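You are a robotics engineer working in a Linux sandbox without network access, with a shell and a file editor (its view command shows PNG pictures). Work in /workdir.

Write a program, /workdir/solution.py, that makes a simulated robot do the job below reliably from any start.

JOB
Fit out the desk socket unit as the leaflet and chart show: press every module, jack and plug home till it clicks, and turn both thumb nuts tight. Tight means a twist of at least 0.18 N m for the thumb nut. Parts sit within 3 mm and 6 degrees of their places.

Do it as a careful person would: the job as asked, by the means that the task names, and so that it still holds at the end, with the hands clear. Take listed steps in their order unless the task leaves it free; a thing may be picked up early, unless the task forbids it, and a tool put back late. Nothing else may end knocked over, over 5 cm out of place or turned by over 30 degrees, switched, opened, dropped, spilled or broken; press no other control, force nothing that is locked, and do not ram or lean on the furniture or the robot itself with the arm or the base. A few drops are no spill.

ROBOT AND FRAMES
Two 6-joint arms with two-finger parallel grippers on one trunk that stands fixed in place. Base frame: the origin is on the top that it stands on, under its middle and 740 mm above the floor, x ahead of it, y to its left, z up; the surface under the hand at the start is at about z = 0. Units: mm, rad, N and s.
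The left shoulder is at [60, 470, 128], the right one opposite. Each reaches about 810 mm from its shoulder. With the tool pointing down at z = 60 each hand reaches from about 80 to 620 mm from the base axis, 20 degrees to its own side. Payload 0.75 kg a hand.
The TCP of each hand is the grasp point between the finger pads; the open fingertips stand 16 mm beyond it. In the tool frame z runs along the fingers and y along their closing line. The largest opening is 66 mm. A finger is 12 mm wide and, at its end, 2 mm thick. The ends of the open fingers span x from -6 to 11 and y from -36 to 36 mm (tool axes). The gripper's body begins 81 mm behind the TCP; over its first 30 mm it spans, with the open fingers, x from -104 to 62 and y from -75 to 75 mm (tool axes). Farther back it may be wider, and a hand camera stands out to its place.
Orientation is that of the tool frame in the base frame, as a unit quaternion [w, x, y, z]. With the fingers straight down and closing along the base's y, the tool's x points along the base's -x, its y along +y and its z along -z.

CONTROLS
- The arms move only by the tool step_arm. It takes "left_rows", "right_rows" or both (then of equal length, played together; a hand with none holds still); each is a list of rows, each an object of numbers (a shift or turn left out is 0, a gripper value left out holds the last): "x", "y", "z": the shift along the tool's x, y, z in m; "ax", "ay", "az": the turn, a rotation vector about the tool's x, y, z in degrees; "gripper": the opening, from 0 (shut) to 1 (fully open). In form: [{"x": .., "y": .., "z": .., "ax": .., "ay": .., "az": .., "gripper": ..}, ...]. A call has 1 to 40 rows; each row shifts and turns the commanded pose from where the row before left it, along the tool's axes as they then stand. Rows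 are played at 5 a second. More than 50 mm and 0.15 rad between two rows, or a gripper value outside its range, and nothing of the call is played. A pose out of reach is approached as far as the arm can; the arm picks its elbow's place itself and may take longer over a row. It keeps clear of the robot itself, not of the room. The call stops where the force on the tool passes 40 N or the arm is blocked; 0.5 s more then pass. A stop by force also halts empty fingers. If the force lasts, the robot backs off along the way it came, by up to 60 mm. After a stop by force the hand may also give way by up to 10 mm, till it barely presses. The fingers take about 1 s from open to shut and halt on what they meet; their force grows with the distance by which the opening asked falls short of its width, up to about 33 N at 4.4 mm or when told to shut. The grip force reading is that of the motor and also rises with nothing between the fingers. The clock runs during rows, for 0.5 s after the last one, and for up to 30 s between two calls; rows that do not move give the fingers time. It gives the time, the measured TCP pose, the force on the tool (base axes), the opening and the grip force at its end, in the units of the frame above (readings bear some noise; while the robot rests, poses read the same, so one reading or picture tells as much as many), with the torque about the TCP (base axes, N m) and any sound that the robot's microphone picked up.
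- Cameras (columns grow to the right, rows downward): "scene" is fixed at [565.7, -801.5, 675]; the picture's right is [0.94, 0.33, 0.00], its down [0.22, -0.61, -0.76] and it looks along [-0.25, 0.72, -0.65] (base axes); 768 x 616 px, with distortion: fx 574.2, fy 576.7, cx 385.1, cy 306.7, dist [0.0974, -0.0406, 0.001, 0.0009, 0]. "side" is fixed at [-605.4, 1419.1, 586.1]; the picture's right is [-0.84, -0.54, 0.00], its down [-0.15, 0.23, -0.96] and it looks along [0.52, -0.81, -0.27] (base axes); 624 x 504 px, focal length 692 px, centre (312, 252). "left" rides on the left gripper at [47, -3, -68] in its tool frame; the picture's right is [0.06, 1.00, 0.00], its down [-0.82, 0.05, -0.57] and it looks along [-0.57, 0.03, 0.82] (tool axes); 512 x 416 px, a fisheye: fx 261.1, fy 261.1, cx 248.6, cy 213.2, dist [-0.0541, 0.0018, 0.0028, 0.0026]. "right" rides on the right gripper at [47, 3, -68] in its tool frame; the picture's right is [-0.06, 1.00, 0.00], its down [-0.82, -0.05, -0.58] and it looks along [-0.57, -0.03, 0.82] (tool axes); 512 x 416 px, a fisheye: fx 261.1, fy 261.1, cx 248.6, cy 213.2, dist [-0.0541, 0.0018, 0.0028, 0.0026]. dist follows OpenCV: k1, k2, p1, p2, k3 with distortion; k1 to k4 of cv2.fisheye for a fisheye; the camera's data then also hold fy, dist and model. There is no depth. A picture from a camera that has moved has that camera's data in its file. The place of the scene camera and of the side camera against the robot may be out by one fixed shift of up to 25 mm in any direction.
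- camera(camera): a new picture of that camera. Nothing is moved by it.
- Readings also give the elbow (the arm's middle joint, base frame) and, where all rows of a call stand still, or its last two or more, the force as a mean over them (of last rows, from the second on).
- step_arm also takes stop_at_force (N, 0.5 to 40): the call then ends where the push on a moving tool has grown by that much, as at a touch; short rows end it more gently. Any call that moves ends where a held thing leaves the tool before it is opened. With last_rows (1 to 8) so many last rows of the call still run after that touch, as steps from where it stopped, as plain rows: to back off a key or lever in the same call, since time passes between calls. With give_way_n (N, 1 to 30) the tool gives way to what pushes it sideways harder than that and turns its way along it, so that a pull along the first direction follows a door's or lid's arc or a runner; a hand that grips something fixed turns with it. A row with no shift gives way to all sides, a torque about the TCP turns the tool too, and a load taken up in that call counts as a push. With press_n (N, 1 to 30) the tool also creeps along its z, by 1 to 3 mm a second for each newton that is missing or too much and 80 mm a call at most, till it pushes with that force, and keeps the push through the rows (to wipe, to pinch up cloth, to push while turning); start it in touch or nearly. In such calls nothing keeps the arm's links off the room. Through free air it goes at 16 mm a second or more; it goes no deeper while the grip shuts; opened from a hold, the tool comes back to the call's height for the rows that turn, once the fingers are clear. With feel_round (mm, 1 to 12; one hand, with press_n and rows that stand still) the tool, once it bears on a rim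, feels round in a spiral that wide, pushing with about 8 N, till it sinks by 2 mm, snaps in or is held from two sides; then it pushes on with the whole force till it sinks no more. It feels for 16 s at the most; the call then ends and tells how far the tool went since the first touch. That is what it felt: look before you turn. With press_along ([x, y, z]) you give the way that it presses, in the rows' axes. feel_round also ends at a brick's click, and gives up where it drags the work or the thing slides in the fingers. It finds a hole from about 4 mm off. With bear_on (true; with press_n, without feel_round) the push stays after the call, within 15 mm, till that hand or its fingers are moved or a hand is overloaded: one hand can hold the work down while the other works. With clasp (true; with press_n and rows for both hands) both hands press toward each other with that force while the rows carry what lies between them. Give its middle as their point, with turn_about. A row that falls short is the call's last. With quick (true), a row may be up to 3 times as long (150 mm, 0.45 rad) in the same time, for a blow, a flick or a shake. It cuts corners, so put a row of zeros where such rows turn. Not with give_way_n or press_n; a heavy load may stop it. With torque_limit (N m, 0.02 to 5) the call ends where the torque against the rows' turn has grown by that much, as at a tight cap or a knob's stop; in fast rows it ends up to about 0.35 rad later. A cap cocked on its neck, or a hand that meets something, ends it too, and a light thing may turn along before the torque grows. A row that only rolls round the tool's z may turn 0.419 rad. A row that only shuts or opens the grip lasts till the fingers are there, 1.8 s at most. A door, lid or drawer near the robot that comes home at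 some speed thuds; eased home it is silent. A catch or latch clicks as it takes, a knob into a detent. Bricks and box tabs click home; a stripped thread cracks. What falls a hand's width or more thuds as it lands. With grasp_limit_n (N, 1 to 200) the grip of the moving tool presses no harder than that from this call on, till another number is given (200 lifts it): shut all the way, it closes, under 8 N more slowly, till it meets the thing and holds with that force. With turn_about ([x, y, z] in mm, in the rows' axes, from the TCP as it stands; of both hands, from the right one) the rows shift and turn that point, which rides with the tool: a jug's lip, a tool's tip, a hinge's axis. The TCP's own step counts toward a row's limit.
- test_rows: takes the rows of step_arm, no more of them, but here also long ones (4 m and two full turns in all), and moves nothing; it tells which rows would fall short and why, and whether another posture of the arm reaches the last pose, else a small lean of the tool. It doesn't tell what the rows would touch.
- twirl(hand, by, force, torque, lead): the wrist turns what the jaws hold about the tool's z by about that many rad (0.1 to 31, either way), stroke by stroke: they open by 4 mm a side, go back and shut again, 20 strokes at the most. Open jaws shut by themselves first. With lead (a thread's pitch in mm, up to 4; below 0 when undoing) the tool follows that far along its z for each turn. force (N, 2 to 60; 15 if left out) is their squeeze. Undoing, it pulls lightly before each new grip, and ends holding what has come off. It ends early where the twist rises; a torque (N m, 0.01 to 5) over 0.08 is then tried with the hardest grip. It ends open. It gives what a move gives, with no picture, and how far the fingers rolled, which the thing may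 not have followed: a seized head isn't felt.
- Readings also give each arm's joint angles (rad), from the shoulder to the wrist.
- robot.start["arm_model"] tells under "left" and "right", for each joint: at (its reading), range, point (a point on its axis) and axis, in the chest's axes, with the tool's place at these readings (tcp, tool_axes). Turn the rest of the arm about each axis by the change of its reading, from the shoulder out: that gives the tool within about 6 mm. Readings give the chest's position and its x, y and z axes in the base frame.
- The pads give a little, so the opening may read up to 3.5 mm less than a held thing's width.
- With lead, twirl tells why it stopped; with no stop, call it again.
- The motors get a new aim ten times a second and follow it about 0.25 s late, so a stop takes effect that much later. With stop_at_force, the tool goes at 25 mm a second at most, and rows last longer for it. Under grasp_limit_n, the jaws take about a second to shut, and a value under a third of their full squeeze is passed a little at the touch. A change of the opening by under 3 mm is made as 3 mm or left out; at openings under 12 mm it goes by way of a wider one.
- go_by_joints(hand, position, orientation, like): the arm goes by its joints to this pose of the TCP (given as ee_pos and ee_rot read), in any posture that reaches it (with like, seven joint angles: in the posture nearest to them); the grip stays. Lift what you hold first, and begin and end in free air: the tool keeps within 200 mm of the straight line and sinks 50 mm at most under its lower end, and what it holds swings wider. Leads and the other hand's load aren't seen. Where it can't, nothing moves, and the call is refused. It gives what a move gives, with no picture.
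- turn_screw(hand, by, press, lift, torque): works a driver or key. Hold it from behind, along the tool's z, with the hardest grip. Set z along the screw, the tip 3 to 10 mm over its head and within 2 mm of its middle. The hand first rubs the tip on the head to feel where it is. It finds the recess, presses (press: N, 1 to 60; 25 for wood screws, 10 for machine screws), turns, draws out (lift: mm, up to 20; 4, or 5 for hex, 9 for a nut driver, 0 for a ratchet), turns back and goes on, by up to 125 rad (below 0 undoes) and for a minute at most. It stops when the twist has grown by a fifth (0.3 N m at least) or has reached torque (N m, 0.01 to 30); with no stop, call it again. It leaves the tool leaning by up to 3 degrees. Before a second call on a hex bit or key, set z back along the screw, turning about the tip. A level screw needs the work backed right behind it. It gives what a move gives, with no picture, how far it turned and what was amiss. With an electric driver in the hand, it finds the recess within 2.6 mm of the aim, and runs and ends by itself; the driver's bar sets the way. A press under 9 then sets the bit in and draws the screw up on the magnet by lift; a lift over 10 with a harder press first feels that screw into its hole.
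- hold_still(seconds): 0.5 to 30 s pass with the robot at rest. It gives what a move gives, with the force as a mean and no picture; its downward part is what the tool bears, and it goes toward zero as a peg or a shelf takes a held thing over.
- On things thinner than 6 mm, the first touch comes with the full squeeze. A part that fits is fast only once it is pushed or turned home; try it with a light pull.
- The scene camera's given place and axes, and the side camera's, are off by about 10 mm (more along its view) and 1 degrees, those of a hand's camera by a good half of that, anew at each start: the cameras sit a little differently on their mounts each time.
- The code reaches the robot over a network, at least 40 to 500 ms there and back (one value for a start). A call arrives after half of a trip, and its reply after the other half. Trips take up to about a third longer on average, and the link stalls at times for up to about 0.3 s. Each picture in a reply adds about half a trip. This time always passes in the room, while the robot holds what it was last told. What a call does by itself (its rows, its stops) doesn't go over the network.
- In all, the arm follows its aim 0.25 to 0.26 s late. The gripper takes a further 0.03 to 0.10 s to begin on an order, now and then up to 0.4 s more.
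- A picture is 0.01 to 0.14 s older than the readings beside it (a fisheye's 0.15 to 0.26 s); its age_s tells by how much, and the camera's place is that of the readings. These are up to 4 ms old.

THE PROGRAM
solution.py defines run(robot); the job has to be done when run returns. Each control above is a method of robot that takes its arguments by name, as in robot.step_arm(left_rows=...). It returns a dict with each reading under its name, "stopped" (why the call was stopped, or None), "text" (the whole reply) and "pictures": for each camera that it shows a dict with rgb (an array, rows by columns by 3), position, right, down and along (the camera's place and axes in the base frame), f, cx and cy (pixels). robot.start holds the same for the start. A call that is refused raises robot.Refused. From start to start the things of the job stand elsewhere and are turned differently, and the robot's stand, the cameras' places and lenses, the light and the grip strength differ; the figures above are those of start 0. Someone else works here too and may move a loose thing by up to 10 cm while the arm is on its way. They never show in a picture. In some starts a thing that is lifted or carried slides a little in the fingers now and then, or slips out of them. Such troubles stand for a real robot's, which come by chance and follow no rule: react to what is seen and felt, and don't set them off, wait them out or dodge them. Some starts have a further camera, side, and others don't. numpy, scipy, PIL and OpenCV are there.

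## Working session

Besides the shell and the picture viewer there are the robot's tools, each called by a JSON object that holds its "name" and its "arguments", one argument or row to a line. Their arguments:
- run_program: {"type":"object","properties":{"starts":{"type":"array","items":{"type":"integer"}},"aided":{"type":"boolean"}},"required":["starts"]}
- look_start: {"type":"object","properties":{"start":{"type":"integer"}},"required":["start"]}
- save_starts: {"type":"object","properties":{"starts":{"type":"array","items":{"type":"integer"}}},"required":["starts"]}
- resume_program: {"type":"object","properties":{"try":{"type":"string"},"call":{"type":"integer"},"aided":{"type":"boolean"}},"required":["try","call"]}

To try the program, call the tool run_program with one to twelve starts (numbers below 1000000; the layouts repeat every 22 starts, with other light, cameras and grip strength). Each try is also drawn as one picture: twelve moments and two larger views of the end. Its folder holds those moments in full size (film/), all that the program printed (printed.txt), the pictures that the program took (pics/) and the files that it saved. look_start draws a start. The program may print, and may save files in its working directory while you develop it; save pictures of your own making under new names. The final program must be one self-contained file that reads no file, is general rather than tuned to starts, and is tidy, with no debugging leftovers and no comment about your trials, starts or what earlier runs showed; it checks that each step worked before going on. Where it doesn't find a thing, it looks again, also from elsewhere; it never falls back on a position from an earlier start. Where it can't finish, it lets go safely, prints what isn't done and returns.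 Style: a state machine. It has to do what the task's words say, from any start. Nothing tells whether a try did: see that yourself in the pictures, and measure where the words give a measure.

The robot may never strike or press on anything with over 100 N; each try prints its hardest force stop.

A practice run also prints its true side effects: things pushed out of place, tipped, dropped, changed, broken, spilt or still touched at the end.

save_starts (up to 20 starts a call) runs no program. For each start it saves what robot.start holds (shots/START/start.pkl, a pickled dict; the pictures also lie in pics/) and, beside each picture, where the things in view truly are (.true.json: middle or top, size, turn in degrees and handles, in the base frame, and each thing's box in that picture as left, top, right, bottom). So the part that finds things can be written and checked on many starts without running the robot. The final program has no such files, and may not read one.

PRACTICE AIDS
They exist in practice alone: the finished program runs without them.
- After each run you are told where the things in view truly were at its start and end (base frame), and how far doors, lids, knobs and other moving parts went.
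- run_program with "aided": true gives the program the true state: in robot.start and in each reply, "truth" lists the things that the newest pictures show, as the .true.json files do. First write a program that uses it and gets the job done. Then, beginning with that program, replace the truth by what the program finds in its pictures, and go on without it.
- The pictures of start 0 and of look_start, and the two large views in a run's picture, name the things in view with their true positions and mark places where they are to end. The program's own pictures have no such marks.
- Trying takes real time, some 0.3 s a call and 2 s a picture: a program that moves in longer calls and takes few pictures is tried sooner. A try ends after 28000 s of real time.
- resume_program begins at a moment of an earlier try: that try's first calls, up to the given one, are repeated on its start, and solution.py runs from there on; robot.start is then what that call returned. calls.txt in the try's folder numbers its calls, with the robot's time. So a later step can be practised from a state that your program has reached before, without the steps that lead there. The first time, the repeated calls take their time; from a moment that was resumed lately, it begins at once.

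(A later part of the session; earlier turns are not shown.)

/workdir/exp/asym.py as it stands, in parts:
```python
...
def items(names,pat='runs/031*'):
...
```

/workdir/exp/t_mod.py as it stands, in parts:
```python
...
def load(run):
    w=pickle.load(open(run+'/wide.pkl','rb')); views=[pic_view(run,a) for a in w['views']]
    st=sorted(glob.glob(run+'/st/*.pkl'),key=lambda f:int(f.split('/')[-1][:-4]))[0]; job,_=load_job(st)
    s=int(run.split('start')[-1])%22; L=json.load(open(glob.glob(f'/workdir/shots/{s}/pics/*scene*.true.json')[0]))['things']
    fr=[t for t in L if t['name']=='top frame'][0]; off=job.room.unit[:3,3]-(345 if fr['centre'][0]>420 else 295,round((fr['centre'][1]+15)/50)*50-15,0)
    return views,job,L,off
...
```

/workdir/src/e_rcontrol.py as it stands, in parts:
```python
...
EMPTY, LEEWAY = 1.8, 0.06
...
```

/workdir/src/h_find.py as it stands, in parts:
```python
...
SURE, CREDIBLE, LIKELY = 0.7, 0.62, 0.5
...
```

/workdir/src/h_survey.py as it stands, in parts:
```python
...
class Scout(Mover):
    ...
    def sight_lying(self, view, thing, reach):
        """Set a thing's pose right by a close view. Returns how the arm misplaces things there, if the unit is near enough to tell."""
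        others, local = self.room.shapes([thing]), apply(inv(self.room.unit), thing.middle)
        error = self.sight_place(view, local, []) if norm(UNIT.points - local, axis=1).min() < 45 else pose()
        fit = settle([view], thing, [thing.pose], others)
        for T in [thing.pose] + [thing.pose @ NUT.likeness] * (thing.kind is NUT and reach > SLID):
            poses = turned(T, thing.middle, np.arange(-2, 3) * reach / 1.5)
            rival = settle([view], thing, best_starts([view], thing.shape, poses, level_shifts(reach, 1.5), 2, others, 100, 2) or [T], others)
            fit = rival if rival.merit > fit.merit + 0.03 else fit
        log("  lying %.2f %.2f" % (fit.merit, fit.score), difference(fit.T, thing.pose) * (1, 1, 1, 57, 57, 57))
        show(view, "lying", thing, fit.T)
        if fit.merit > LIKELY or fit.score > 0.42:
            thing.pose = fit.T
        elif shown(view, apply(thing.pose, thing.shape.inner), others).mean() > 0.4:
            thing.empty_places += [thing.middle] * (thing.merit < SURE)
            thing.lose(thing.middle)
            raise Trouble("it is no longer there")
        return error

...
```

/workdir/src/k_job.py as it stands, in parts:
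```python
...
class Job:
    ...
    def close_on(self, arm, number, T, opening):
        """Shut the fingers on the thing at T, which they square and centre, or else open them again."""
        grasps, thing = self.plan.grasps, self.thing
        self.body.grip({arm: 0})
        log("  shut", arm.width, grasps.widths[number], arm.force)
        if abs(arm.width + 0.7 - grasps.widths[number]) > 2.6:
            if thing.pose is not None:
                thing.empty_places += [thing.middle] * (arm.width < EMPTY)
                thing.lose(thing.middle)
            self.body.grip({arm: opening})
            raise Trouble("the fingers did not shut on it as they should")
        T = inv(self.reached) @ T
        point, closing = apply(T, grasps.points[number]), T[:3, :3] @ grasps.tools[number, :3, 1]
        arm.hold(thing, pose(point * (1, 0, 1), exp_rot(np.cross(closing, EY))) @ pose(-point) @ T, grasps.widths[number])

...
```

```bash
cd /workdir; sed -n 341,680p src/k_job.py
```

```text
    def feel(self, arm, force):
        """Press down and feel round for the hole."""
        self.body.play({arm: [arm.command] * 3}, press_n=force, feel_round=3, press_along=(-arm.tool[2, :3]).tolist())

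    def push(self, arm, point, forces):
        """Push straight down at a point, ever harder till it clicks, and ease off."""
        for force in forces:
            if self.listen():
                break
            command = arm.bearing(point, -EZ * force)
            whole = self.body.play({arm: list(np.linspace(arm.command, command, 4)[1:]) + [command] * 3})
            log("  push", force, "%.1f" % apply(arm.tool, TIP)[2], arm.force)
            if not whole:
                break
        self.body.relax(arm)

    def sight_hole(self, view, seat):
        """Where the arm has to put its load for it to be at seat, by a view of both."""
        thing, mouth = self.thing, apply(inv(self.room.unit), seat[:3, 3]) + EZ * self.thing.kind.depth
        return self.body.sight_place(view, mouth, [(thing.shape, view.tool @ self.arm.grasp)], None if self.plan.aside else thing.host) @ seat

    def is_in(self, arm, seat):
        """Whether the held thing has clicked, or is seen to have entered its hole. Sets its pose if so."""
        body, thing, height = self.body, self.thing, 0.0
        if not self.listen():
            view, arm.leeway = body.look(arm), LEEWAY
            body.sight_load(arm, view)
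            held, others = view.tool @ arm.seeming_grasp, self.room.shapes()
            in_hand = merit_of([view], thing, held, others)
            off = difference(held, self.sight_hole(view, seat))
            in_hole = fit_in_hole([view], thing, seat, thing.heights, others)
            log("  in?", off * (1, 1, 1, 57, 57, 57), "hand %.2f hole %.2f" % (in_hand, in_hole.merit), (in_hole.T - seat)[2, 3])
            if norm(off[:2]) > 3 or norm(off[3:5]) > rad(10):
                off[2] = np.inf
            height = (in_hole.T - seat)[2, 3] if in_hole.merit > max(in_hand - 0.02, 0.68) else off[2]
            if height > thing.kind.depth - np.clip(0.33 * thing.kind.depth, 3, 9):
                return False
        thing.pose, thing.merit, thing.entered, thing.presses = lifted(seat, max(height, 0)), SURE, not self.plan.aside, 0
        thing.evicted = False
        return True

    def insert(self):
        """Bring the thing over its hole as the camera sees both, and feel it in."""
        body, arm, thing, (seat, opening) = self.body, self.arm, self.thing, self.detail
        depth, self.attempt, thing.offered = thing.kind.depth, (arm.hand, seat @ inv(arm.grasp)), True
        inward, gentle = unit((shoulder(arm.hand) - seat[:3, 3]) * (1, 1, 0)), thing.on_trial or thing.kind is NUT or self.plan.aside
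        body.park(body.other(arm))
        body.travel(arm, lifted(seat, depth + 38) @ inv(arm.grasp))
        for _ in range(3):
            body.slide(arm, lifted(seat, depth + 14) @ inv(arm.grasp))
            view = body.look(arm)
            if not body.sight_load(arm, view):
                body.withdraw(arm, 25, EZ)
                return State.CHECK_HOLD
            found, offset = self.sight_hole(view, seat), OFFSETS[thing.misses % len(OFFSETS)] @ np.array([inward, np.cross(EZ, inward)])
            body.hover(arm, shifted(found, EZ * (depth + 2.5) + offset) @ inv(arm.grasp), arm.grasp[:3, 3], 0.9)
            log("  over", (arm.tool @ arm.grasp - found)[:3, 3] - EZ * depth, inward)
            self.feel(arm, 6 if gentle else 8)
            log("  felt", (arm.tool @ arm.grasp - found)[:3, 3], arm.force)
            if not (gentle or self.listen()) and (arm.tool @ arm.grasp - found)[2, 3] < depth - 1.5:
                self.feel(arm, 20)
                log("  felt", (arm.tool @ arm.grasp - found)[:3, 3], arm.force)
            if self.is_in(arm, seat):
                self.let_go({arm: opening}, 30, 25 * self.plan.aside)
                return State.CHOOSE if self.plan.aside else State.INSPECT
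            thing.misses, height = thing.misses + 1, (arm.tool @ arm.grasp - found)[2, 3]
            body.withdraw(arm, max(20, depth + 22 - height), EZ)
            if arm.doubt > arm.leeway or height > depth + 3:
                break
        thing.fruitless += 1
        raise Trouble("it does not go in")

    def inspect(self):
        """A part is home when it has clicked and is seen to sit low."""
        thing = self.thing
        seat = self.room.seat_near(thing, thing.pose)
        view = self.body.look(self.arm)
        merit, _ = self.body.sight_seated(view, thing)
        if crosswise(view, thing, thing.pose):
            thing.pose, thing.turns, thing.entered = thing.pose @ QUARTER_TURN, 2, False
        elif self.listen() and ((thing.pose - seat)[2, 3] < 1.8 or thing.presses > 0):
            thing.pose, thing.home = seat, True
            if thing.host:
                thing.host.proven = True
        elif merit < 0.56 and not thing.clicked:
            thing.lose(seat[:3, 3])
        elif thing.presses > 2:
            thing.entered, thing.evicted = False, thing.kind is MODULE
        self.body.withdraw(self.arm, 25, EZ)
        return State.CHOOSE

    def come_over(self, point, width, turns):
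        """Bring the best placed hand, upright, over a point of the thing in its seat. Returns its pose there, as it sees it."""
        body, thing, options = self.body, self.thing, []
        tools = np.array([tool_at(apply(thing.pose, point), self.room.unit[:3, :3] @ rot_z(rad(turn)) @ EY, -EZ) for turn in turns])
        gaps = clearance(gripper_hulls(width), tools, self.room.blocks([thing]), 8)
        for arm in self.arms:
            q = arm.geometry.rough_joints(tools)
            costs = strain(q) + strain(arm.geometry.rough_joints(lifted(tools, 30))) + crowding(gaps) + 0.1 * np.nan_to_num(np.abs(q - arm.q)).sum(1)
            options.append((costs.min(), arm, tools[costs.argmin()]))
        cost, self.arm, goal = min(options, key=lambda option: option[0])
        if not np.isfinite(cost):
            raise Trouble("no hand gets there")
        body.park(body.other(self.arm))
        body.travel(self.arm, lifted(goal, 30), width)
        merit, error = body.sight_seated(body.look(self.arm), thing)
        if merit < 0.56 and not thing.clicked:
            thing.lose(thing.middle)
            raise Trouble("it is not in its seat")
        return error @ tool_at(apply(thing.pose, point), goal[:3, 1], -EZ)

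    def press(self):
        """Press a part home with the fingertips."""
        thing = self.thing
        thing.presses += 1
        top = EZ * (42 if thing.kind is MODULE else thing.shape.hi[2])
        goal = self.come_over(top, thing.kind.straddle, (0, 180) if thing.kind.straddle else (0, 90, 180, 270))
        self.body.slide(self.arm, lifted(goal, 1), 5)
        clicked, thing.clicked = thing.clicked, False
        self.push(self.arm, apply(goal, TIP), PRESSES[:2] if clicked else PRESSES)
        thing.clicked = self.listen() or clicked
        self.body.withdraw(self.arm, 30)
        self.body.grip({self.arm: 50})
        return State.INSPECT

    def gauge(self):
        """Feel how high a part stands in a twofold module. In its own hole it rests on the catch, or else clicks when pressed;
        if it does neither, the module has to be turned round."""
        body, thing, host = self.body, self.thing, self.thing.host
        thing.presses += 1
        goal, arm = self.come_over(EZ * thing.shape.hi[2], MODULE.straddle, (0, 180)), self.arm
        goal, rise = lifted(goal, (self.room.seat_near(thing, thing.pose) - thing.pose)[2, 3]), thing.shape.hi[2] - thing.kind.depth
        face = body.touch(arm, lifted(goal, -rise))
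        body.slide(arm, lifted(goal, 12))
        body.grip({arm: thing.kind.straddle})
        goal = lifted(goal, face + rise - apply(goal, TIP)[2])
        low, high = thing.kind.catch
        body.slide(arm, goal, 3)
        for forces in ((7,), PRESSES)[not thing.on_trial:]:
            self.push(arm, apply(goal, TIP), forces)
            proud = body.touch(arm, goal) - face - rise
            log("  proud %.2f" % proud)
            if low < proud < high or self.listen():
                break
        host.proven = self.listen() or -1.5 < proud < high
        if -1.5 < proud < low and not thing.clicked:
            host.pose, host.turns, host.entered, host.home = self.room.seats(host)[0] @ HALF_TURN, 1, False, False
        body.withdraw(arm, 30)
        body.grip({arm: 50})
        return State.INSPECT

    def stroke(self, arm, goal, squeeze, angle, step, torque):
        """Take the nut anew and turn it on by an angle. Returns whether the twist rose to a torque (N m) on the way."""
        body, end = self.body, 2.8 * SIDE[arm.hand]
        body.grip({arm: NUT_OPENING})
        if abs(arm.q[5] + end) < angle + 0.05:
            body.roll(arm, SIDE[arm.hand] * (arm.q[5] - end), 0.41)
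        goal = min(goal @ pose(R=rot_z(circle_steps(0.5))), key=lambda T: norm(T - arm.tool))
        if norm((goal - arm.tool)[:3, 3]) > 1.5:
            body.hover(arm, goal, np.zeros(3), 1.5)
        body.grip({arm: 0}, squeeze)
        log("  stroke", arm.width, arm.squeeze, (arm.tool - goal)[:3, 3], "%.2f" % arm.q[5], "%.2f" % arm.torque[2])
        if abs(arm.width - 24.3) > 2.5:
            raise Trouble("the nut is not between the fingers")
        stopped = not body.roll(arm, angle, step, torque_limit=torque)
        log("  turned", arm.width, arm.squeeze, (arm.tool - goal)[:3, 3], "%.2f" % arm.q[5], "%.2f" % arm.torque[2], arm.force)
        return stopped

    def tighten(self):
        """Run a thumb nut down with a light grip, then turn it with a firm one. It is home when the twist has risen and it sits low.

        One that goes on turning freely is taken off again; if it has dropped down the stud, it is upside down."""
        body, nut, stops = self.body, self.thing, 0
        seat, nut.presses = lifted(self.room.seats(nut)[0], -NUT_TRAVEL), nut.presses + 1
        goal = self.come_over(EZ * (5.5 + (seat - nut.pose)[2, 3]), NUT_OPENING + 4, range(0, 360, 30)) @ pose((TIP[0], 0, 0))
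        arm = self.arm
        self.reach(arm, goal)
        any(self.stroke(arm, goal, 18, 5.5, 0.4, 0.1) for _ in range(10))
        for torque in TIGHTENING:
            if stops < 2:
                stops += self.stroke(arm, goal, 200, 1.2, 0.04, torque)
        body.grip({arm: NUT_OPENING + 4})
        body.withdraw(arm, 30, EZ)
        body.sight_seated(body.look(arm), nut)
        low = (nut.pose - seat)[2, 3] < 3
        if stops == 2 and low:
            nut.pose, nut.home = seat, True
        elif stops == 0 and nut.presses > 1:
            nut.pose, nut.entered = nut.pose @ NUT.likeness if low else nut.pose, False
        return State.CHOOSE

    def frame_grasp(self, arm, poses):
        """The best way for a hand to hold its end of the frame in some poses."""
        side, frame, ends = SIDE[arm.hand], self.thing, np.array([165, 175, 155, 185, 145, 135, 125])
        tools = np.array([tool_at(np.array([0, side * y, 3.0]), side * EX, -EZ) for y in ends])
        costs = access(arm, np.array(poses)[:, None] @ tools, FRAME_WIDTH, self.room.blocks([frame]), 45, frame.mishaps)[0]
        return tools[np.argmin(np.minimum(costs, 50).sum(0) + np.abs(ends - 165) / 40)]

    def take_frame(self):
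        """Take the frame by both ends; a hand that still holds its end holds on, and sees how the frame hangs from it."""
        body, frame, grasps = self.body, self.thing, {}
        for arm in self.holders():
            view = body.look(arm)
            frame.pose = body.sight_frame(view, frame, view.tool @ arm.grasp, inv(arm.grasp)[:3, 3], 3, 14).T
            arm.grasp = inv(view.tool) @ frame.pose
        frame.pose = max(frame.pose, frame.pose @ HALF_TURN, key=lambda T: T[1, 1])
        for arm in (arm for arm in self.arms if not arm.load):
            tool, sighted = self.frame_grasp(arm, (frame.pose, self.room.seats(frame)[0])), frame.pose
            self.attempt = arm.hand, frame.pose @ tool
            body.travel(arm, lifted(frame.pose @ tool, 42), OPENING)
            for reach, height in ((7, 18), (2, 13)):
                fit = body.sight_frame(body.look(arm), frame, sighted, tool[:3, 3], reach)
                if fit.score < 0.4:
                    frame.lose(frame.middle)
                    raise Trouble("the frame is no longer there")
                sighted = fit.T
                body.hover(arm, lifted(sighted @ tool, height), TIP, 1.3)
            self.reach(arm, sighted @ tool)
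            grasps[arm] = inv(arm.tool) @ sighted
        body.grip({arm: 0 for arm in self.arms})
        self.detail = frame.pose
        frame.lose(frame.middle)
        if any(abs(arm.width + 0.5 - FRAME_WIDTH) > 2.5 for arm in grasps):
            body.grip({arm: OPENING for arm in grasps})
            raise Trouble("the fingers did not shut on the frame")
        for arm, grasp in grasps.items():
            arm.hold(frame, grasp, arm.width)
        return State.SET_FRAME

    def set_frame(self):
        """Carry the frame over the studs, and feel each end onto its own; if that fails, put it back on its stand."""
        body, frame, start, seat = self.body, self.thing, self.detail, self.room.seats(self.thing)[0]
        holes, studs = {arm: EY * STUD_Y * SIDE[arm.hand] for arm in self.arms}, {}
        top = max([STUD_TOP + 4] + [apply(t.pose, t.shape.corners)[:, 2].max() for t in self.room.placed() if t.entered])
        held, over = {arm: inv(start) @ arm.tool for arm in self.arms}, lifted(seat, top + 10 - HOUSING_TOP)

        def carry(*stops):
            for A, B in zip(stops, stops[1:]):
                body.follow({arm: [arm.joints(nudged(A, difference(B, A) * k / 10) @ held[arm]) for k in range(1, 11)] for arm in self.arms})

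        def above(T):
            return nudged(over, difference(T, over) * (1, 1, 0, 0, 0, 1))

        def gap(arm):
            return apply(arm.tool @ arm.grasp, holes[arm]) - studs[arm]

        carry(start, above(start), over)
        for _ in range(3):
            for arm in self.arms:
                view = body.look(arm)
                arm.grasp = inv(view.tool) @ body.sight_frame(view, frame, view.tool @ arm.grasp, holes[arm], 3).T
                studs[arm] = apply(body.sight_place(view, holes[arm] + EZ * 50, [(frame.shape, view.tool @ arm.grasp)]) @ seat, holes[arm])
                log("  gap", gap(arm))
            body.follow({arm: [arm.joints(shifted(arm.tool, (EZ * (FRAME.depth + 2) - gap(arm)) * k / 4)) for k in range(1, 5)] for arm in self.arms})
            for arm in self.arms * 3:
                if gap(arm)[2] > 1.0:
                    self.feel(arm, 8)
                    log("  felt", *[gap(a) for a in self.arms])
            if max(gap(arm)[2] for arm in self.arms) < 8:
                body.play({arm: [arm.command] * 10 for arm in self.arms}, press_n=10)
                log("  pressed", *[gap(a) for a in self.arms])
                frame.pose, frame.entered = seat, True
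                break
            body.follow({arm: [arm.joints(lifted(arm.tool, (FRAME.depth + 12 - gap(arm)[2]) * k / 8)) for k in range(1, 9)] for arm in self.arms})
        else:
            stand = self.room.unit @ pose((FRAME_X, 0, STAND_TOP))
            carry(over, above(stand), stand)
            frame.pose = stand
        self.let_go({arm: OPENING for arm in self.arms}, 35, 0)
        return State.CHOOSE

    def inspect_frame(self):
        """The frame is home when both its ends are seen to lie on the housing."""
        body, frame, seat, heights = self.body, self.thing, self.room.seats(self.thing)[0], []
        for arm in self.arms:
            hole = EY * STUD_Y * SIDE[arm.hand]
            body.travel(arm, lifted(seat @ self.frame_grasp(arm, [seat]), 38), OPENING)
            view = body.look(arm)
            body.sight_place(view, hole + EZ * 50, [])
            fit = best_fit([view], frame.shape, lifted(seat, np.array([[0], [3], [7]])), firm((0.5, 0.5, 2), 0.7, lever=hole), self.room.shapes([frame]))
            heights.append((apply(fit.T, hole) - apply(seat, hole))[2] if fit.score > 0.35 else np.inf)
            show(view, "seated", frame, fit.T, hole)
            body.withdraw(arm, 25, EZ)
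        log("  frame heights", heights)
        frame.pose, frame.entered, frame.home = seat, max(heights) < 2.5, max(heights) < 2.5
        return State.CHOOSE

    def holders(self):
        return [arm for arm in self.arms if arm.load]

    def recover(self):
        """Back off, and see what the hands still hold."""
        body = self.body
        body.call("hold_still", seconds=1.0)
        if self.thing and self.attempt:
            self.thing.mishaps.append(self.attempt)
        for arm in self.holders():
            if arm.width < EMPTY:
                arm.load.lose(apply(arm.tool, TIP))
                arm.load = None
        if self.holders() and self.thing.kind is FRAME:
            self.thing.efforts += 2
            if self.thing.efforts >= MOST_EFFORTS:
                self.put_off(self.holders())
        elif len(self.holders()) > 1:
            self.let_go({body.other(self.arm): body.other(self.arm).width + 2 * PASS_SLACK}, 0, 0)
        for arm in self.arms:
            if not arm.load and (arm.tool[2, 3] < 120 or norm((arm.tool - body.other(arm).tool)[:3, 3]) < 80):
                body.withdraw(arm, 55)
        if not self.holders():
            return State.SURVEY if self.room.unexplored else State.CHOOSE
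        if self.thing.kind is FRAME:
            return State.TAKE_FRAME
        self.arm = self.holders()[0]
        if self.listen() and self.thing.kind is not NUT:
            self.thing.pose = self.room.seat_near(self.thing, self.arm.tool @ self.arm.grasp)
            self.thing.entered = True
            self.let_go({self.arm: self.arm.width + 9}, 30, 0)
            return State.INSPECT
        if self.arm.tool[2, 3] < 140:
            body.withdraw(self.arm, 35, EZ)
        return State.DECIDE if self.failed is State.CHECK_HOLD else State.CHECK_HOLD

    def finish(self):
        if self.holders():
            self.put_off(self.holders())
        for arm in self.arms:
            self.body.park(arm)
        return State.END


def run(robot):
    Job(robot).run()
```

```bash
cd /workdir; cat runs/042_start108/printed.txt | head -20; cat runs/042_start110/printed.txt | head; head -5 runs/042_start108/calls.txt | cut -c1-300; wc -l runs/042_start1{08,10}/calls.txt; ls runs/042_start108/pics | wc -l; ls runs/042_start108/pics | head -5; ls runs/042_start108/film; grep -n -i "stop\|sound\|thud" runs/042_start108/calls.txt | head -20 | cut -c1-250
```

```text
Not done: orange jack, top frame, left thumb nut, right thumb nut, safety plug, charger, receiver, memory stick, video dongle
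Not done: green jack, top frame, left thumb nut, right thumb nut, safety plug, charger, receiver, memory stick, video dongle
1 1.2 s go_by_joints
2 2.0 s go_by_joints
3 5.5 s step_arm
4 7.8 s step_arm
5 7.9 s camera
  922 runs/042_start108/calls.txt
 3473 runs/042_start110/calls.txt
 4395 total
450
000_left.json
000_left.png
000_right.json
000_right.png
000_scene.json
00_0s.png
01_61s.png
02_104s.png
03_211s.png
04_323s.png
05_542s.png
06_779s.png
07_1147s.png
08_1349s.png
09_1669s.png
10_1953s.png
11_2334s.png
```

View /workdir/runs/042_start108/film.png

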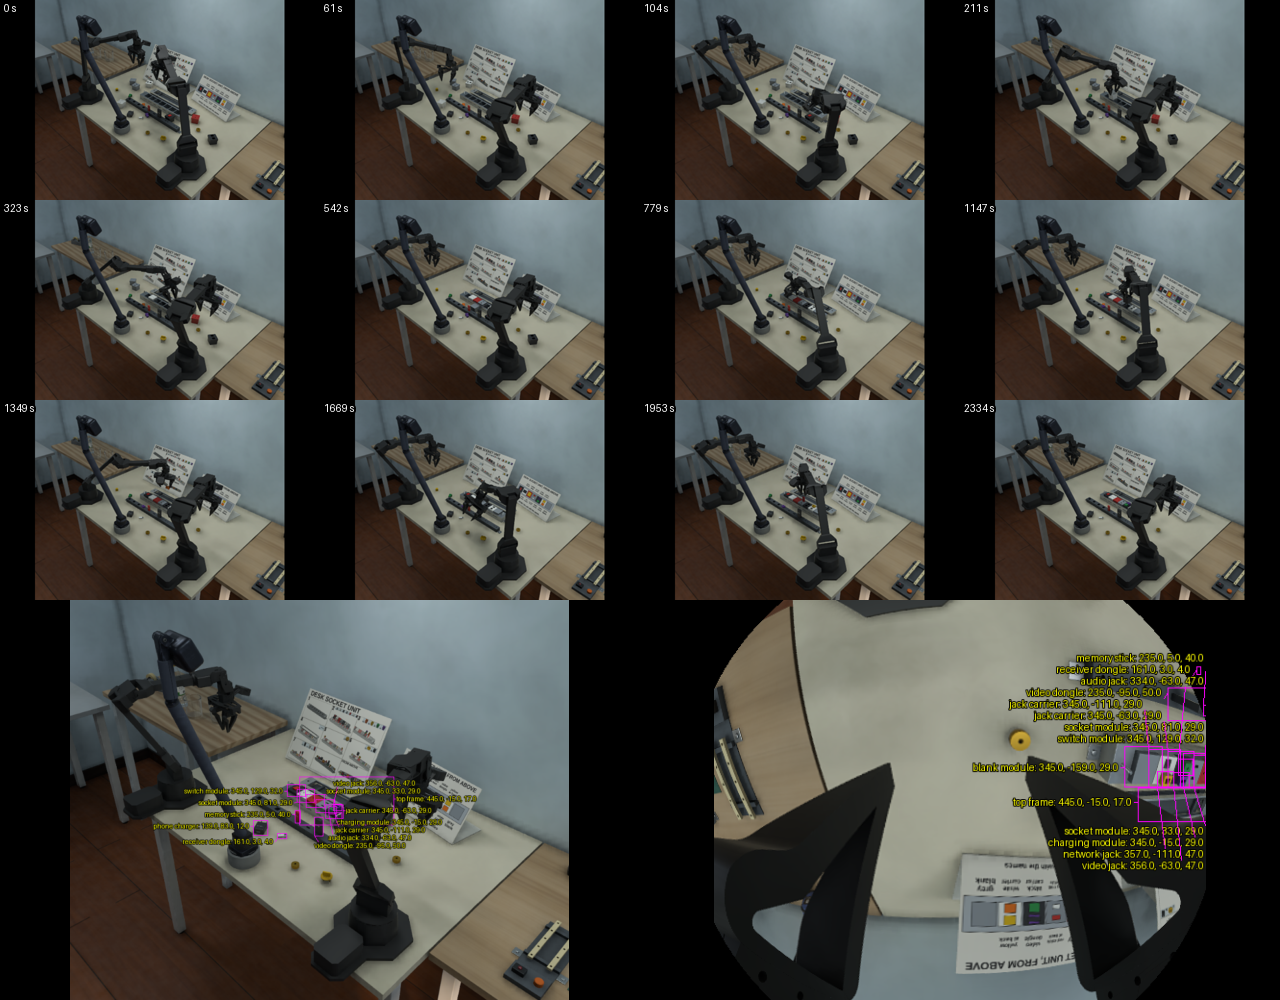

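```bash
cd /workdir; python - <<'E'
from exp.ed import *
sub('src/h_survey.py',"""            thing.empty_places += [thing.middle] * (thing.merit < SURE)
""","""            if thing.merit < SURE:
                thing.empty_places.append(thing.middle)
""")
sub('src/k_job.py',"""                thing.empty_places += [thing.middle] * (arm.width < EMPTY)
""","""                if arm.width < EMPTY:
                    thing.empty_places.append(thing.middle)
""")
E
cat runs/042_start108/pics/$(ls runs/042_start108/pics | sed -n 101p) | head -c 700; echo; ls runs/042_start108/pics | sed -n 100,104p; python - <<'E'
import json,glob,re,numpy as np
calls={int(l.split()[0]):float(l.split()[1]) for l in open('/workdir/runs/042_start108/calls.txt')}
cams=[(n,t) for n,t in calls.items()]
import os
camcalls=[int(l.split()[0]) for l in open('/workdir/runs/042_start108/calls.txt') if 'camera' in l]
fs=sorted(glob.glob('/workdir/runs/042_start108/pics/*.json'))
fs=[f for f in fs if not os.path.basename(f).startswith('000')]
print(len(fs),len(camcalls))
for f,c in zip(fs,camcalls):
    d=json.load(open(f))
    if calls[c]>1100: print(os.path.basename(f)[:-5],c,calls[c],np.round(d['position']).astype(int),np.round(d['along'],1))
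E
```

```text
{"position": [373.2, -284.8, 182.3], "right": [-0.4113, 0.9113, -0.0186], "down": [0.8548, 0.3928, 0.339], "along": [0.3163, 0.1236, -0.9406], "f": 261.1, "cx": 248.6, "cy": 213.2, "fy": 261.1, "dist": [-0.0541, 0.0018, 0.0028, 0.0026], "model": "fisheye", "age_s": 0.185}
170_left.png
175_right.json
175_right.png
178_right.json
178_right.png
221 221
489_right 441 1102.3 [315 -65 198] [ 0.6 -0.  -0.8]
493_right 445 1107.9 [193  59 142] [ 0.6 -0.  -0.8]
499_right 451 1117.4 [194  58 110] [ 0.6 -0.  -0.8]
504_right 456 1129.6 [ 346 -108  182] [ 0.   0.6 -0.8]
507_right 459 1132.6 [ 346 -108  144] [ 0.   0.6 -0.8]
511_right 463 1139.3 [ 346 -106  187] [ 0.   0.5 -0.8]
516_right 467 1150.0 [347 -23 169] [-0.  -0.6 -0.8]
524_right 475 1176.2 [345 -27 158] [ 0.  -0.6 -0.8]
528_left 479 1192.9 [228  91 151] [ 0.5  0.1 -0.8]
544_left 494 1232.8 [277 124 147] [ 0.1 -0.5 -0.9]
546_left 496 1240.7 [233  86 144] [ 0.5  0.1 -0.8]
549_left 499 1244.0 [232  88 110] [ 0.6  0.1 -0.8]
553_left 503 1250.8 [230  90 150] [ 0.6  0.1 -0.8]
555_left 505 1258.2 [230  62 139] [-0.6 -0.2 -0.8]
564_left 513 1275.9 [185 130 120] [ 0.1 -0.8 -0.6]
569_left 518 1286.8 [200  46 200] [ 0.   0.2 -1. ]
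572_left 521 1296.7 [303  53 189] [-0.5  0.1 -0.9]
575_left 524 1311.0 [260 -86 194] [ 0.   0.4 -0.9]
577_left 526 1321.5 [101 148 196] [ 0.1 -0.3 -0.9]
580_right 529 1333.2 [  98 -158  195] [ 0.2  0.3 -1. ]
583_left 532 1342.2 [242 266 199] [-0.1 -0.2 -1. ]
586_left 534 1348.8 [470  76 189] [-0.4 -0.3 -0.9]
589_right 537 1362.3 [446 -13 153] [ 0.  -0.2 -1. ]
591_right 539 1370.4 [426 -95 205] [-0.1  0.4 -0.9]
594_left 542 1380.7 [ 88 337 196] [ 0.1 -0.3 -0.9]
597_right 545 1393.4 [ 276 -308  197] [-0.3  0.3 -0.9]
600_left 548 1403.2 [472 300 194] [-0.1 -0.1 -1. ]
603_right 551 1412.7 [  90 -345  198] [ 0.1  0.4 -0.9]
605_right 553 1417.1 [ 437 -305  199] [ 0.2  0.3 -1. ]
609_left 556 1424.6 [266 473 201] [-0.1  0.1 -1. ]
611_left 558 1433.7 [434 530 189] [-0.2 -0.3 -0.9]
614_right 561 1448.0 [ 257 -520  198] [ 0.   0.1 -1. ]
616_right 563 1452.8 [ 436 -522  196] [-0.2  0.2 -1. ]
619_left 566 1463.7 [196  40 203] [ 0.1  0.  -1. ]
621_left 568 1469.7 [298  49 193] [-0.4 -0.1 -0.9]
623_left 570 1482.7 [261 -82 192] [-0.1  0.4 -0.9]
625_left 572 1493.2 [ 82 145 194] [ 0.2 -0.1 -1. ]
629_right 575 1504.2 [  97 -159  195] [ 0.2  0.3 -0.9]
632_left 578 1518.7 [247 274 194] [-0.2 -0.  -1. ]
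634_left 580 1524.4 [434  57 196] [-0.2  0.  -1. ]
637_right 583 1540.7 [452 -86 197] [-0.3  0.3 -0.9]
640_left 586 1552.0 [ 85 338 195] [ 0.1 -0.4 -0.9]
643_right 589 1564.8 [ 246 -315  198] [-0.1  0.4 -0.9]
646_left 592 1576.2 [465 306 190] [-0.3 -0.2 -0.9]
650_right 595 1587.9 [  89 -344  198] [ 0.1  0.3 -0.9]
652_right 597 1595.4 [ 462 -296  194] [-0.3  0.1 -1. ]
655_left 600 1604.8 [264 471 201] [ 0.   0.1 -1. ]
657_left 602 1614.1 [430 528 189] [-0.1 -0.4 -0.9]
660_right 605 1623.7 [ 256 -521  198] [ 0.1  0.1 -1. ]
662_right 607 1632.2 [ 438 -470  205] [-0.2  0.1 -1. ]
665_left 610 1642.3 [197  38 202] [ 0.1  0.  -1. ]
667_left 612 1648.2 [298  49 194] [-0.4 -0.1 -0.9]
669_left 614 1657.6 [262 -81 190] [-0.1  0.4 -0.9]
671_left 616 1661.5 [ 84 143 196] [ 0.2 -0.1 -1. ]
675_right 619 1669.0 [  96 -156  198] [ 0.2  0.3 -0.9]
678_left 622 1679.5 [247 274 196] [-0.2 -0.  -1. ]
680_left 624 1683.3 [435  55 200] [-0.2  0.1 -1. ]
683_right 627 1696.9 [455 -87 198] [-0.3  0.3 -0.9]
686_left 630 1706.4 [ 85 341 196] [ 0.1 -0.4 -0.9]
689_right 633 1715.2 [ 249 -314  197] [-0.1  0.4 -0.9]
692_left 636 1726.4 [466 307 191] [-0.3 -0.2 -0.9]
695_right 639 1735.3 [  88 -346  198] [ 0.1  0.3 -0.9]
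697_right 641 1742.9 [ 464 -296  197] [-0.3  0.1 -1. ]
700_left 644 1752.4 [266 471 202] [ 0.   0.1 -1. ]
703_left 646 1760.3 [431 528 188] [-0.1 -0.4 -0.9]
706_right 649 1770.0 [ 258 -523  199] [ 0.1  0.1 -1. ]
708_right 651 1778.0 [ 438 -469  206] [-0.2  0.1 -1. ]
711_left 654 1788.8 [260 381 150] [ 0.2  0.4 -0.9]
714_left 657 1792.0 [258 378 113] [ 0.2  0.4 -0.9]
718_left 661 1798.7 [256 379 153] [ 0.2  0.4 -0.9]
720_left 663 1802.5 [366 100 215] [-0.3 -0.4 -0.8]
722_right 665 1807.3 [274 -42 266] [ 0.4  0.7 -0.5]
725_right 668 1810.5 [282 -27 230] [ 0.4  0.7 -0.5]
732_right 675 1821.1 [286 -20 210] [ 0.4  0.7 -0.5]
737_right 680 1831.8 [ 315 -112  168] [ 0.6 -0.  -0.8]
743_right 686 1846.6 [ 313 -114  138] [ 0.6 -0.  -0.8]
746_right 689 1852.2 [ 314 -112  168] [ 0.6 -0.  -0.8]
750_right 692 1856.2 [ 314 -113  174] [ 0.6 -0.  -0.8]
767_right 709 1883.3 [ 315 -112  177] [ 0.6 -0.  -0.8]
770_right 712 1889.3 [192   4 185] [ 0.6 -0.  -0.8]
773_right 715 1892.5 [193   4 151] [ 0.6 -0.  -0.8]
777_right 719 1899.1 [194   4 191] [ 0.6 -0.  -0.8]
781_right 723 1908.7 [402 -17 179] [-0.6 -0.  -0.8]
786_right 728 1931.3 [398 -19 160] [-0.5  0.  -0.8]
789_right 731 1935.7 [397 -20 192] [-0.5  0.  -0.8]
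792_right 734 1939.7 [401 -18 202] [-0.6 -0.  -0.8]
821_right 762 1986.7 [400 -17 205] [-0.6 -0.  -0.8]
824_right 765 1990.9 [399 -17 209] [-0.6 -0.  -0.8]
827_right 768 1994.0 [399 -16 176] [-0.6 -0.  -0.8]
832_right 773 2002.2 [398 -17 216] [-0.6 -0.  -0.8]
836_right 777 2012.0 [193   3 153] [ 0.6 -0.  -0.8]
841_right 782 2035.2 [190   2 127] [ 0.6 -0.  -0.8]
846_right 787 2045.9 [347  26 181] [ 0.  -0.6 -0.8]
849_right 790 2049.1 [346  28 143] [-0.  -0.6 -0.8]
853_right 794 2055.9 [347  27 184] [ 0.  -0.6 -0.8]
858_right 798 2067.2 [347 -61 171] [ 0.   0.6 -0.8]
866_right 806 2094.2 [344 -65 156] [ 0.   0.6 -0.8]
869_right 809 2100.5 [ 315 -112  177] [ 0.6 -0.  -0.8]
887_right 827 2130.4 [ 317 -109  176] [ 0.6 -0.  -0.8]
891_left 831 2140.7 [207 225 120] [ 0.7  0.4 -0.6]
894_left 834 2143.8 [209 225  87] [ 0.7  0.4 -0.6]
898_left 838 2150.4 [213 226 130] [ 0.7  0.4 -0.6]
900_left 840 2154.9 [279  33 186] [ 0.5 -0.7 -0.4]
902_right 842 2159.3 [ 389 -161  228] [-0.3  0.5 -0.8]
905_right 845 2162.4 [ 370 -128  215] [-0.3  0.5 -0.8]
912_right 851 2172.1 [ 361 -110  212] [-0.3  0.5 -0.8]
917_right 856 2183.5 [289 -65 168] [ 0.6 -0.  -0.8]
924_right 863 2209.0 [290 -65 155] [ 0.6  0.  -0.8]
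927_right 866 2212.7 [290 -65 169] [ 0.6 -0.  -0.8]
935_right 874 2242.2 [287 -70 169] [ 0.6  0.  -0.8]
938_right 877 2246.2 [291 -66 176] [ 0.6 -0.  -0.8]
946_right 885 2258.5 [291 -66 175] [ 0.6 -0.  -0.8]
949_right 888 2265.7 [194  58 161] [ 0.6 -0.  -0.8]
952_right 891 2268.9 [194  59 131] [ 0.6 -0.  -0.8]
957_right 896 2277.1 [193  61 167] [ 0.6 -0.  -0.8]
962_right 900 2286.7 [402 -65 167] [-0.6 -0.  -0.8]
971_right 909 2309.1 [398 -70 167] [-0.5  0.  -0.8]
974_right 912 2313.2 [402 -65 177] [-0.6 -0.  -0.8]
982_right 920 2325.4 [401 -65 174] [-0.6 -0.  -0.8]
```

```bash
cd /workdir; cat > exp/mp.py <<'E'
import sys,cv2,glob,os,numpy as np
run=sys.argv[1]; ids=sys.argv[2].split(','); cols=int(sys.argv[3]) if len(sys.argv)>3 else 3
crop=[int(a) for a in sys.argv[4].split(',')] if len(sys.argv)>4 else None
sc=float(sys.argv[5]) if len(sys.argv)>5 else 1
ims=[]
for i in ids:
    f=glob.glob(f'runs/{run}/pics/{int(i):03d}_*.png')[0]
    im=cv2.imread(f)
    if crop: im=im[crop[1]:crop[3],crop[0]:crop[2]]
    im=cv2.resize(im,None,fx=sc,fy=sc,interpolation=cv2.INTER_CUBIC if sc>1 else cv2.INTER_AREA).copy()
    cv2.putText(im,os.path.basename(f)[:-4],(4,14),0,0.5,(0,255,255),1)
    ims.append(im)
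while len(ims)%cols: ims.append(ims[0]*0)
cv2.imwrite('v/a.png',np.vstack([np.hstack(ims[i:i+cols]) for i in range(0,len(ims),cols)]))
E
python exp/mp.py 042_start108 528,544,546,549,553,555,564,569,572 3 60,60,450,380; sed -n 476,520p runs/042_start108/calls.txt | tr '\n' ';'
```

```text
476 1178.4 s step_arm;477 1189.3 s step_arm;478 1192.8 s step_arm;479 1192.9 s camera;480 1195.1 s step_arm;481 1196.0 s go_by_joints;482 1198.3 s step_arm;483 1200.0 s step_arm;484 1201.9 s step_arm;485 1202.9 s step_arm;486 1211.6 s step_arm;487 1217.3 s step_arm;488 1218.7 s step_arm;489 1220.2 s step_arm;490 1221.6 s step_arm;491 1222.5 s go_by_joints;492 1225.0 s step_arm;493 1232.6 s step_arm;494 1232.8 s camera;495 1240.6 s step_arm;496 1240.7 s camera;497 1242.0 s go_by_joints;498 1243.9 s step_arm;499 1244.0 s camera;500 1246.1 s step_arm;501 1248.0 s step_arm;502 1250.6 s step_arm;503 1250.8 s camera;504 1258.0 s step_arm;505 1258.2 s camera;506 1259.8 s go_by_joints;507 1261.9 s step_arm;508 1263.8 s step_arm;509 1265.4 s step_arm;510 1267.5 s step_arm;511 1269.8 s step_arm;512 1275.8 s step_arm;513 1275.9 s camera;514 1277.8 s hold_still;515 1278.6 s go_by_joints;516 1281.2 s step_arm;517 1286.7 s step_arm;518 1286.8 s camera;519 1295.7 s step_arm;520 1296.5 s step_arm;
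```

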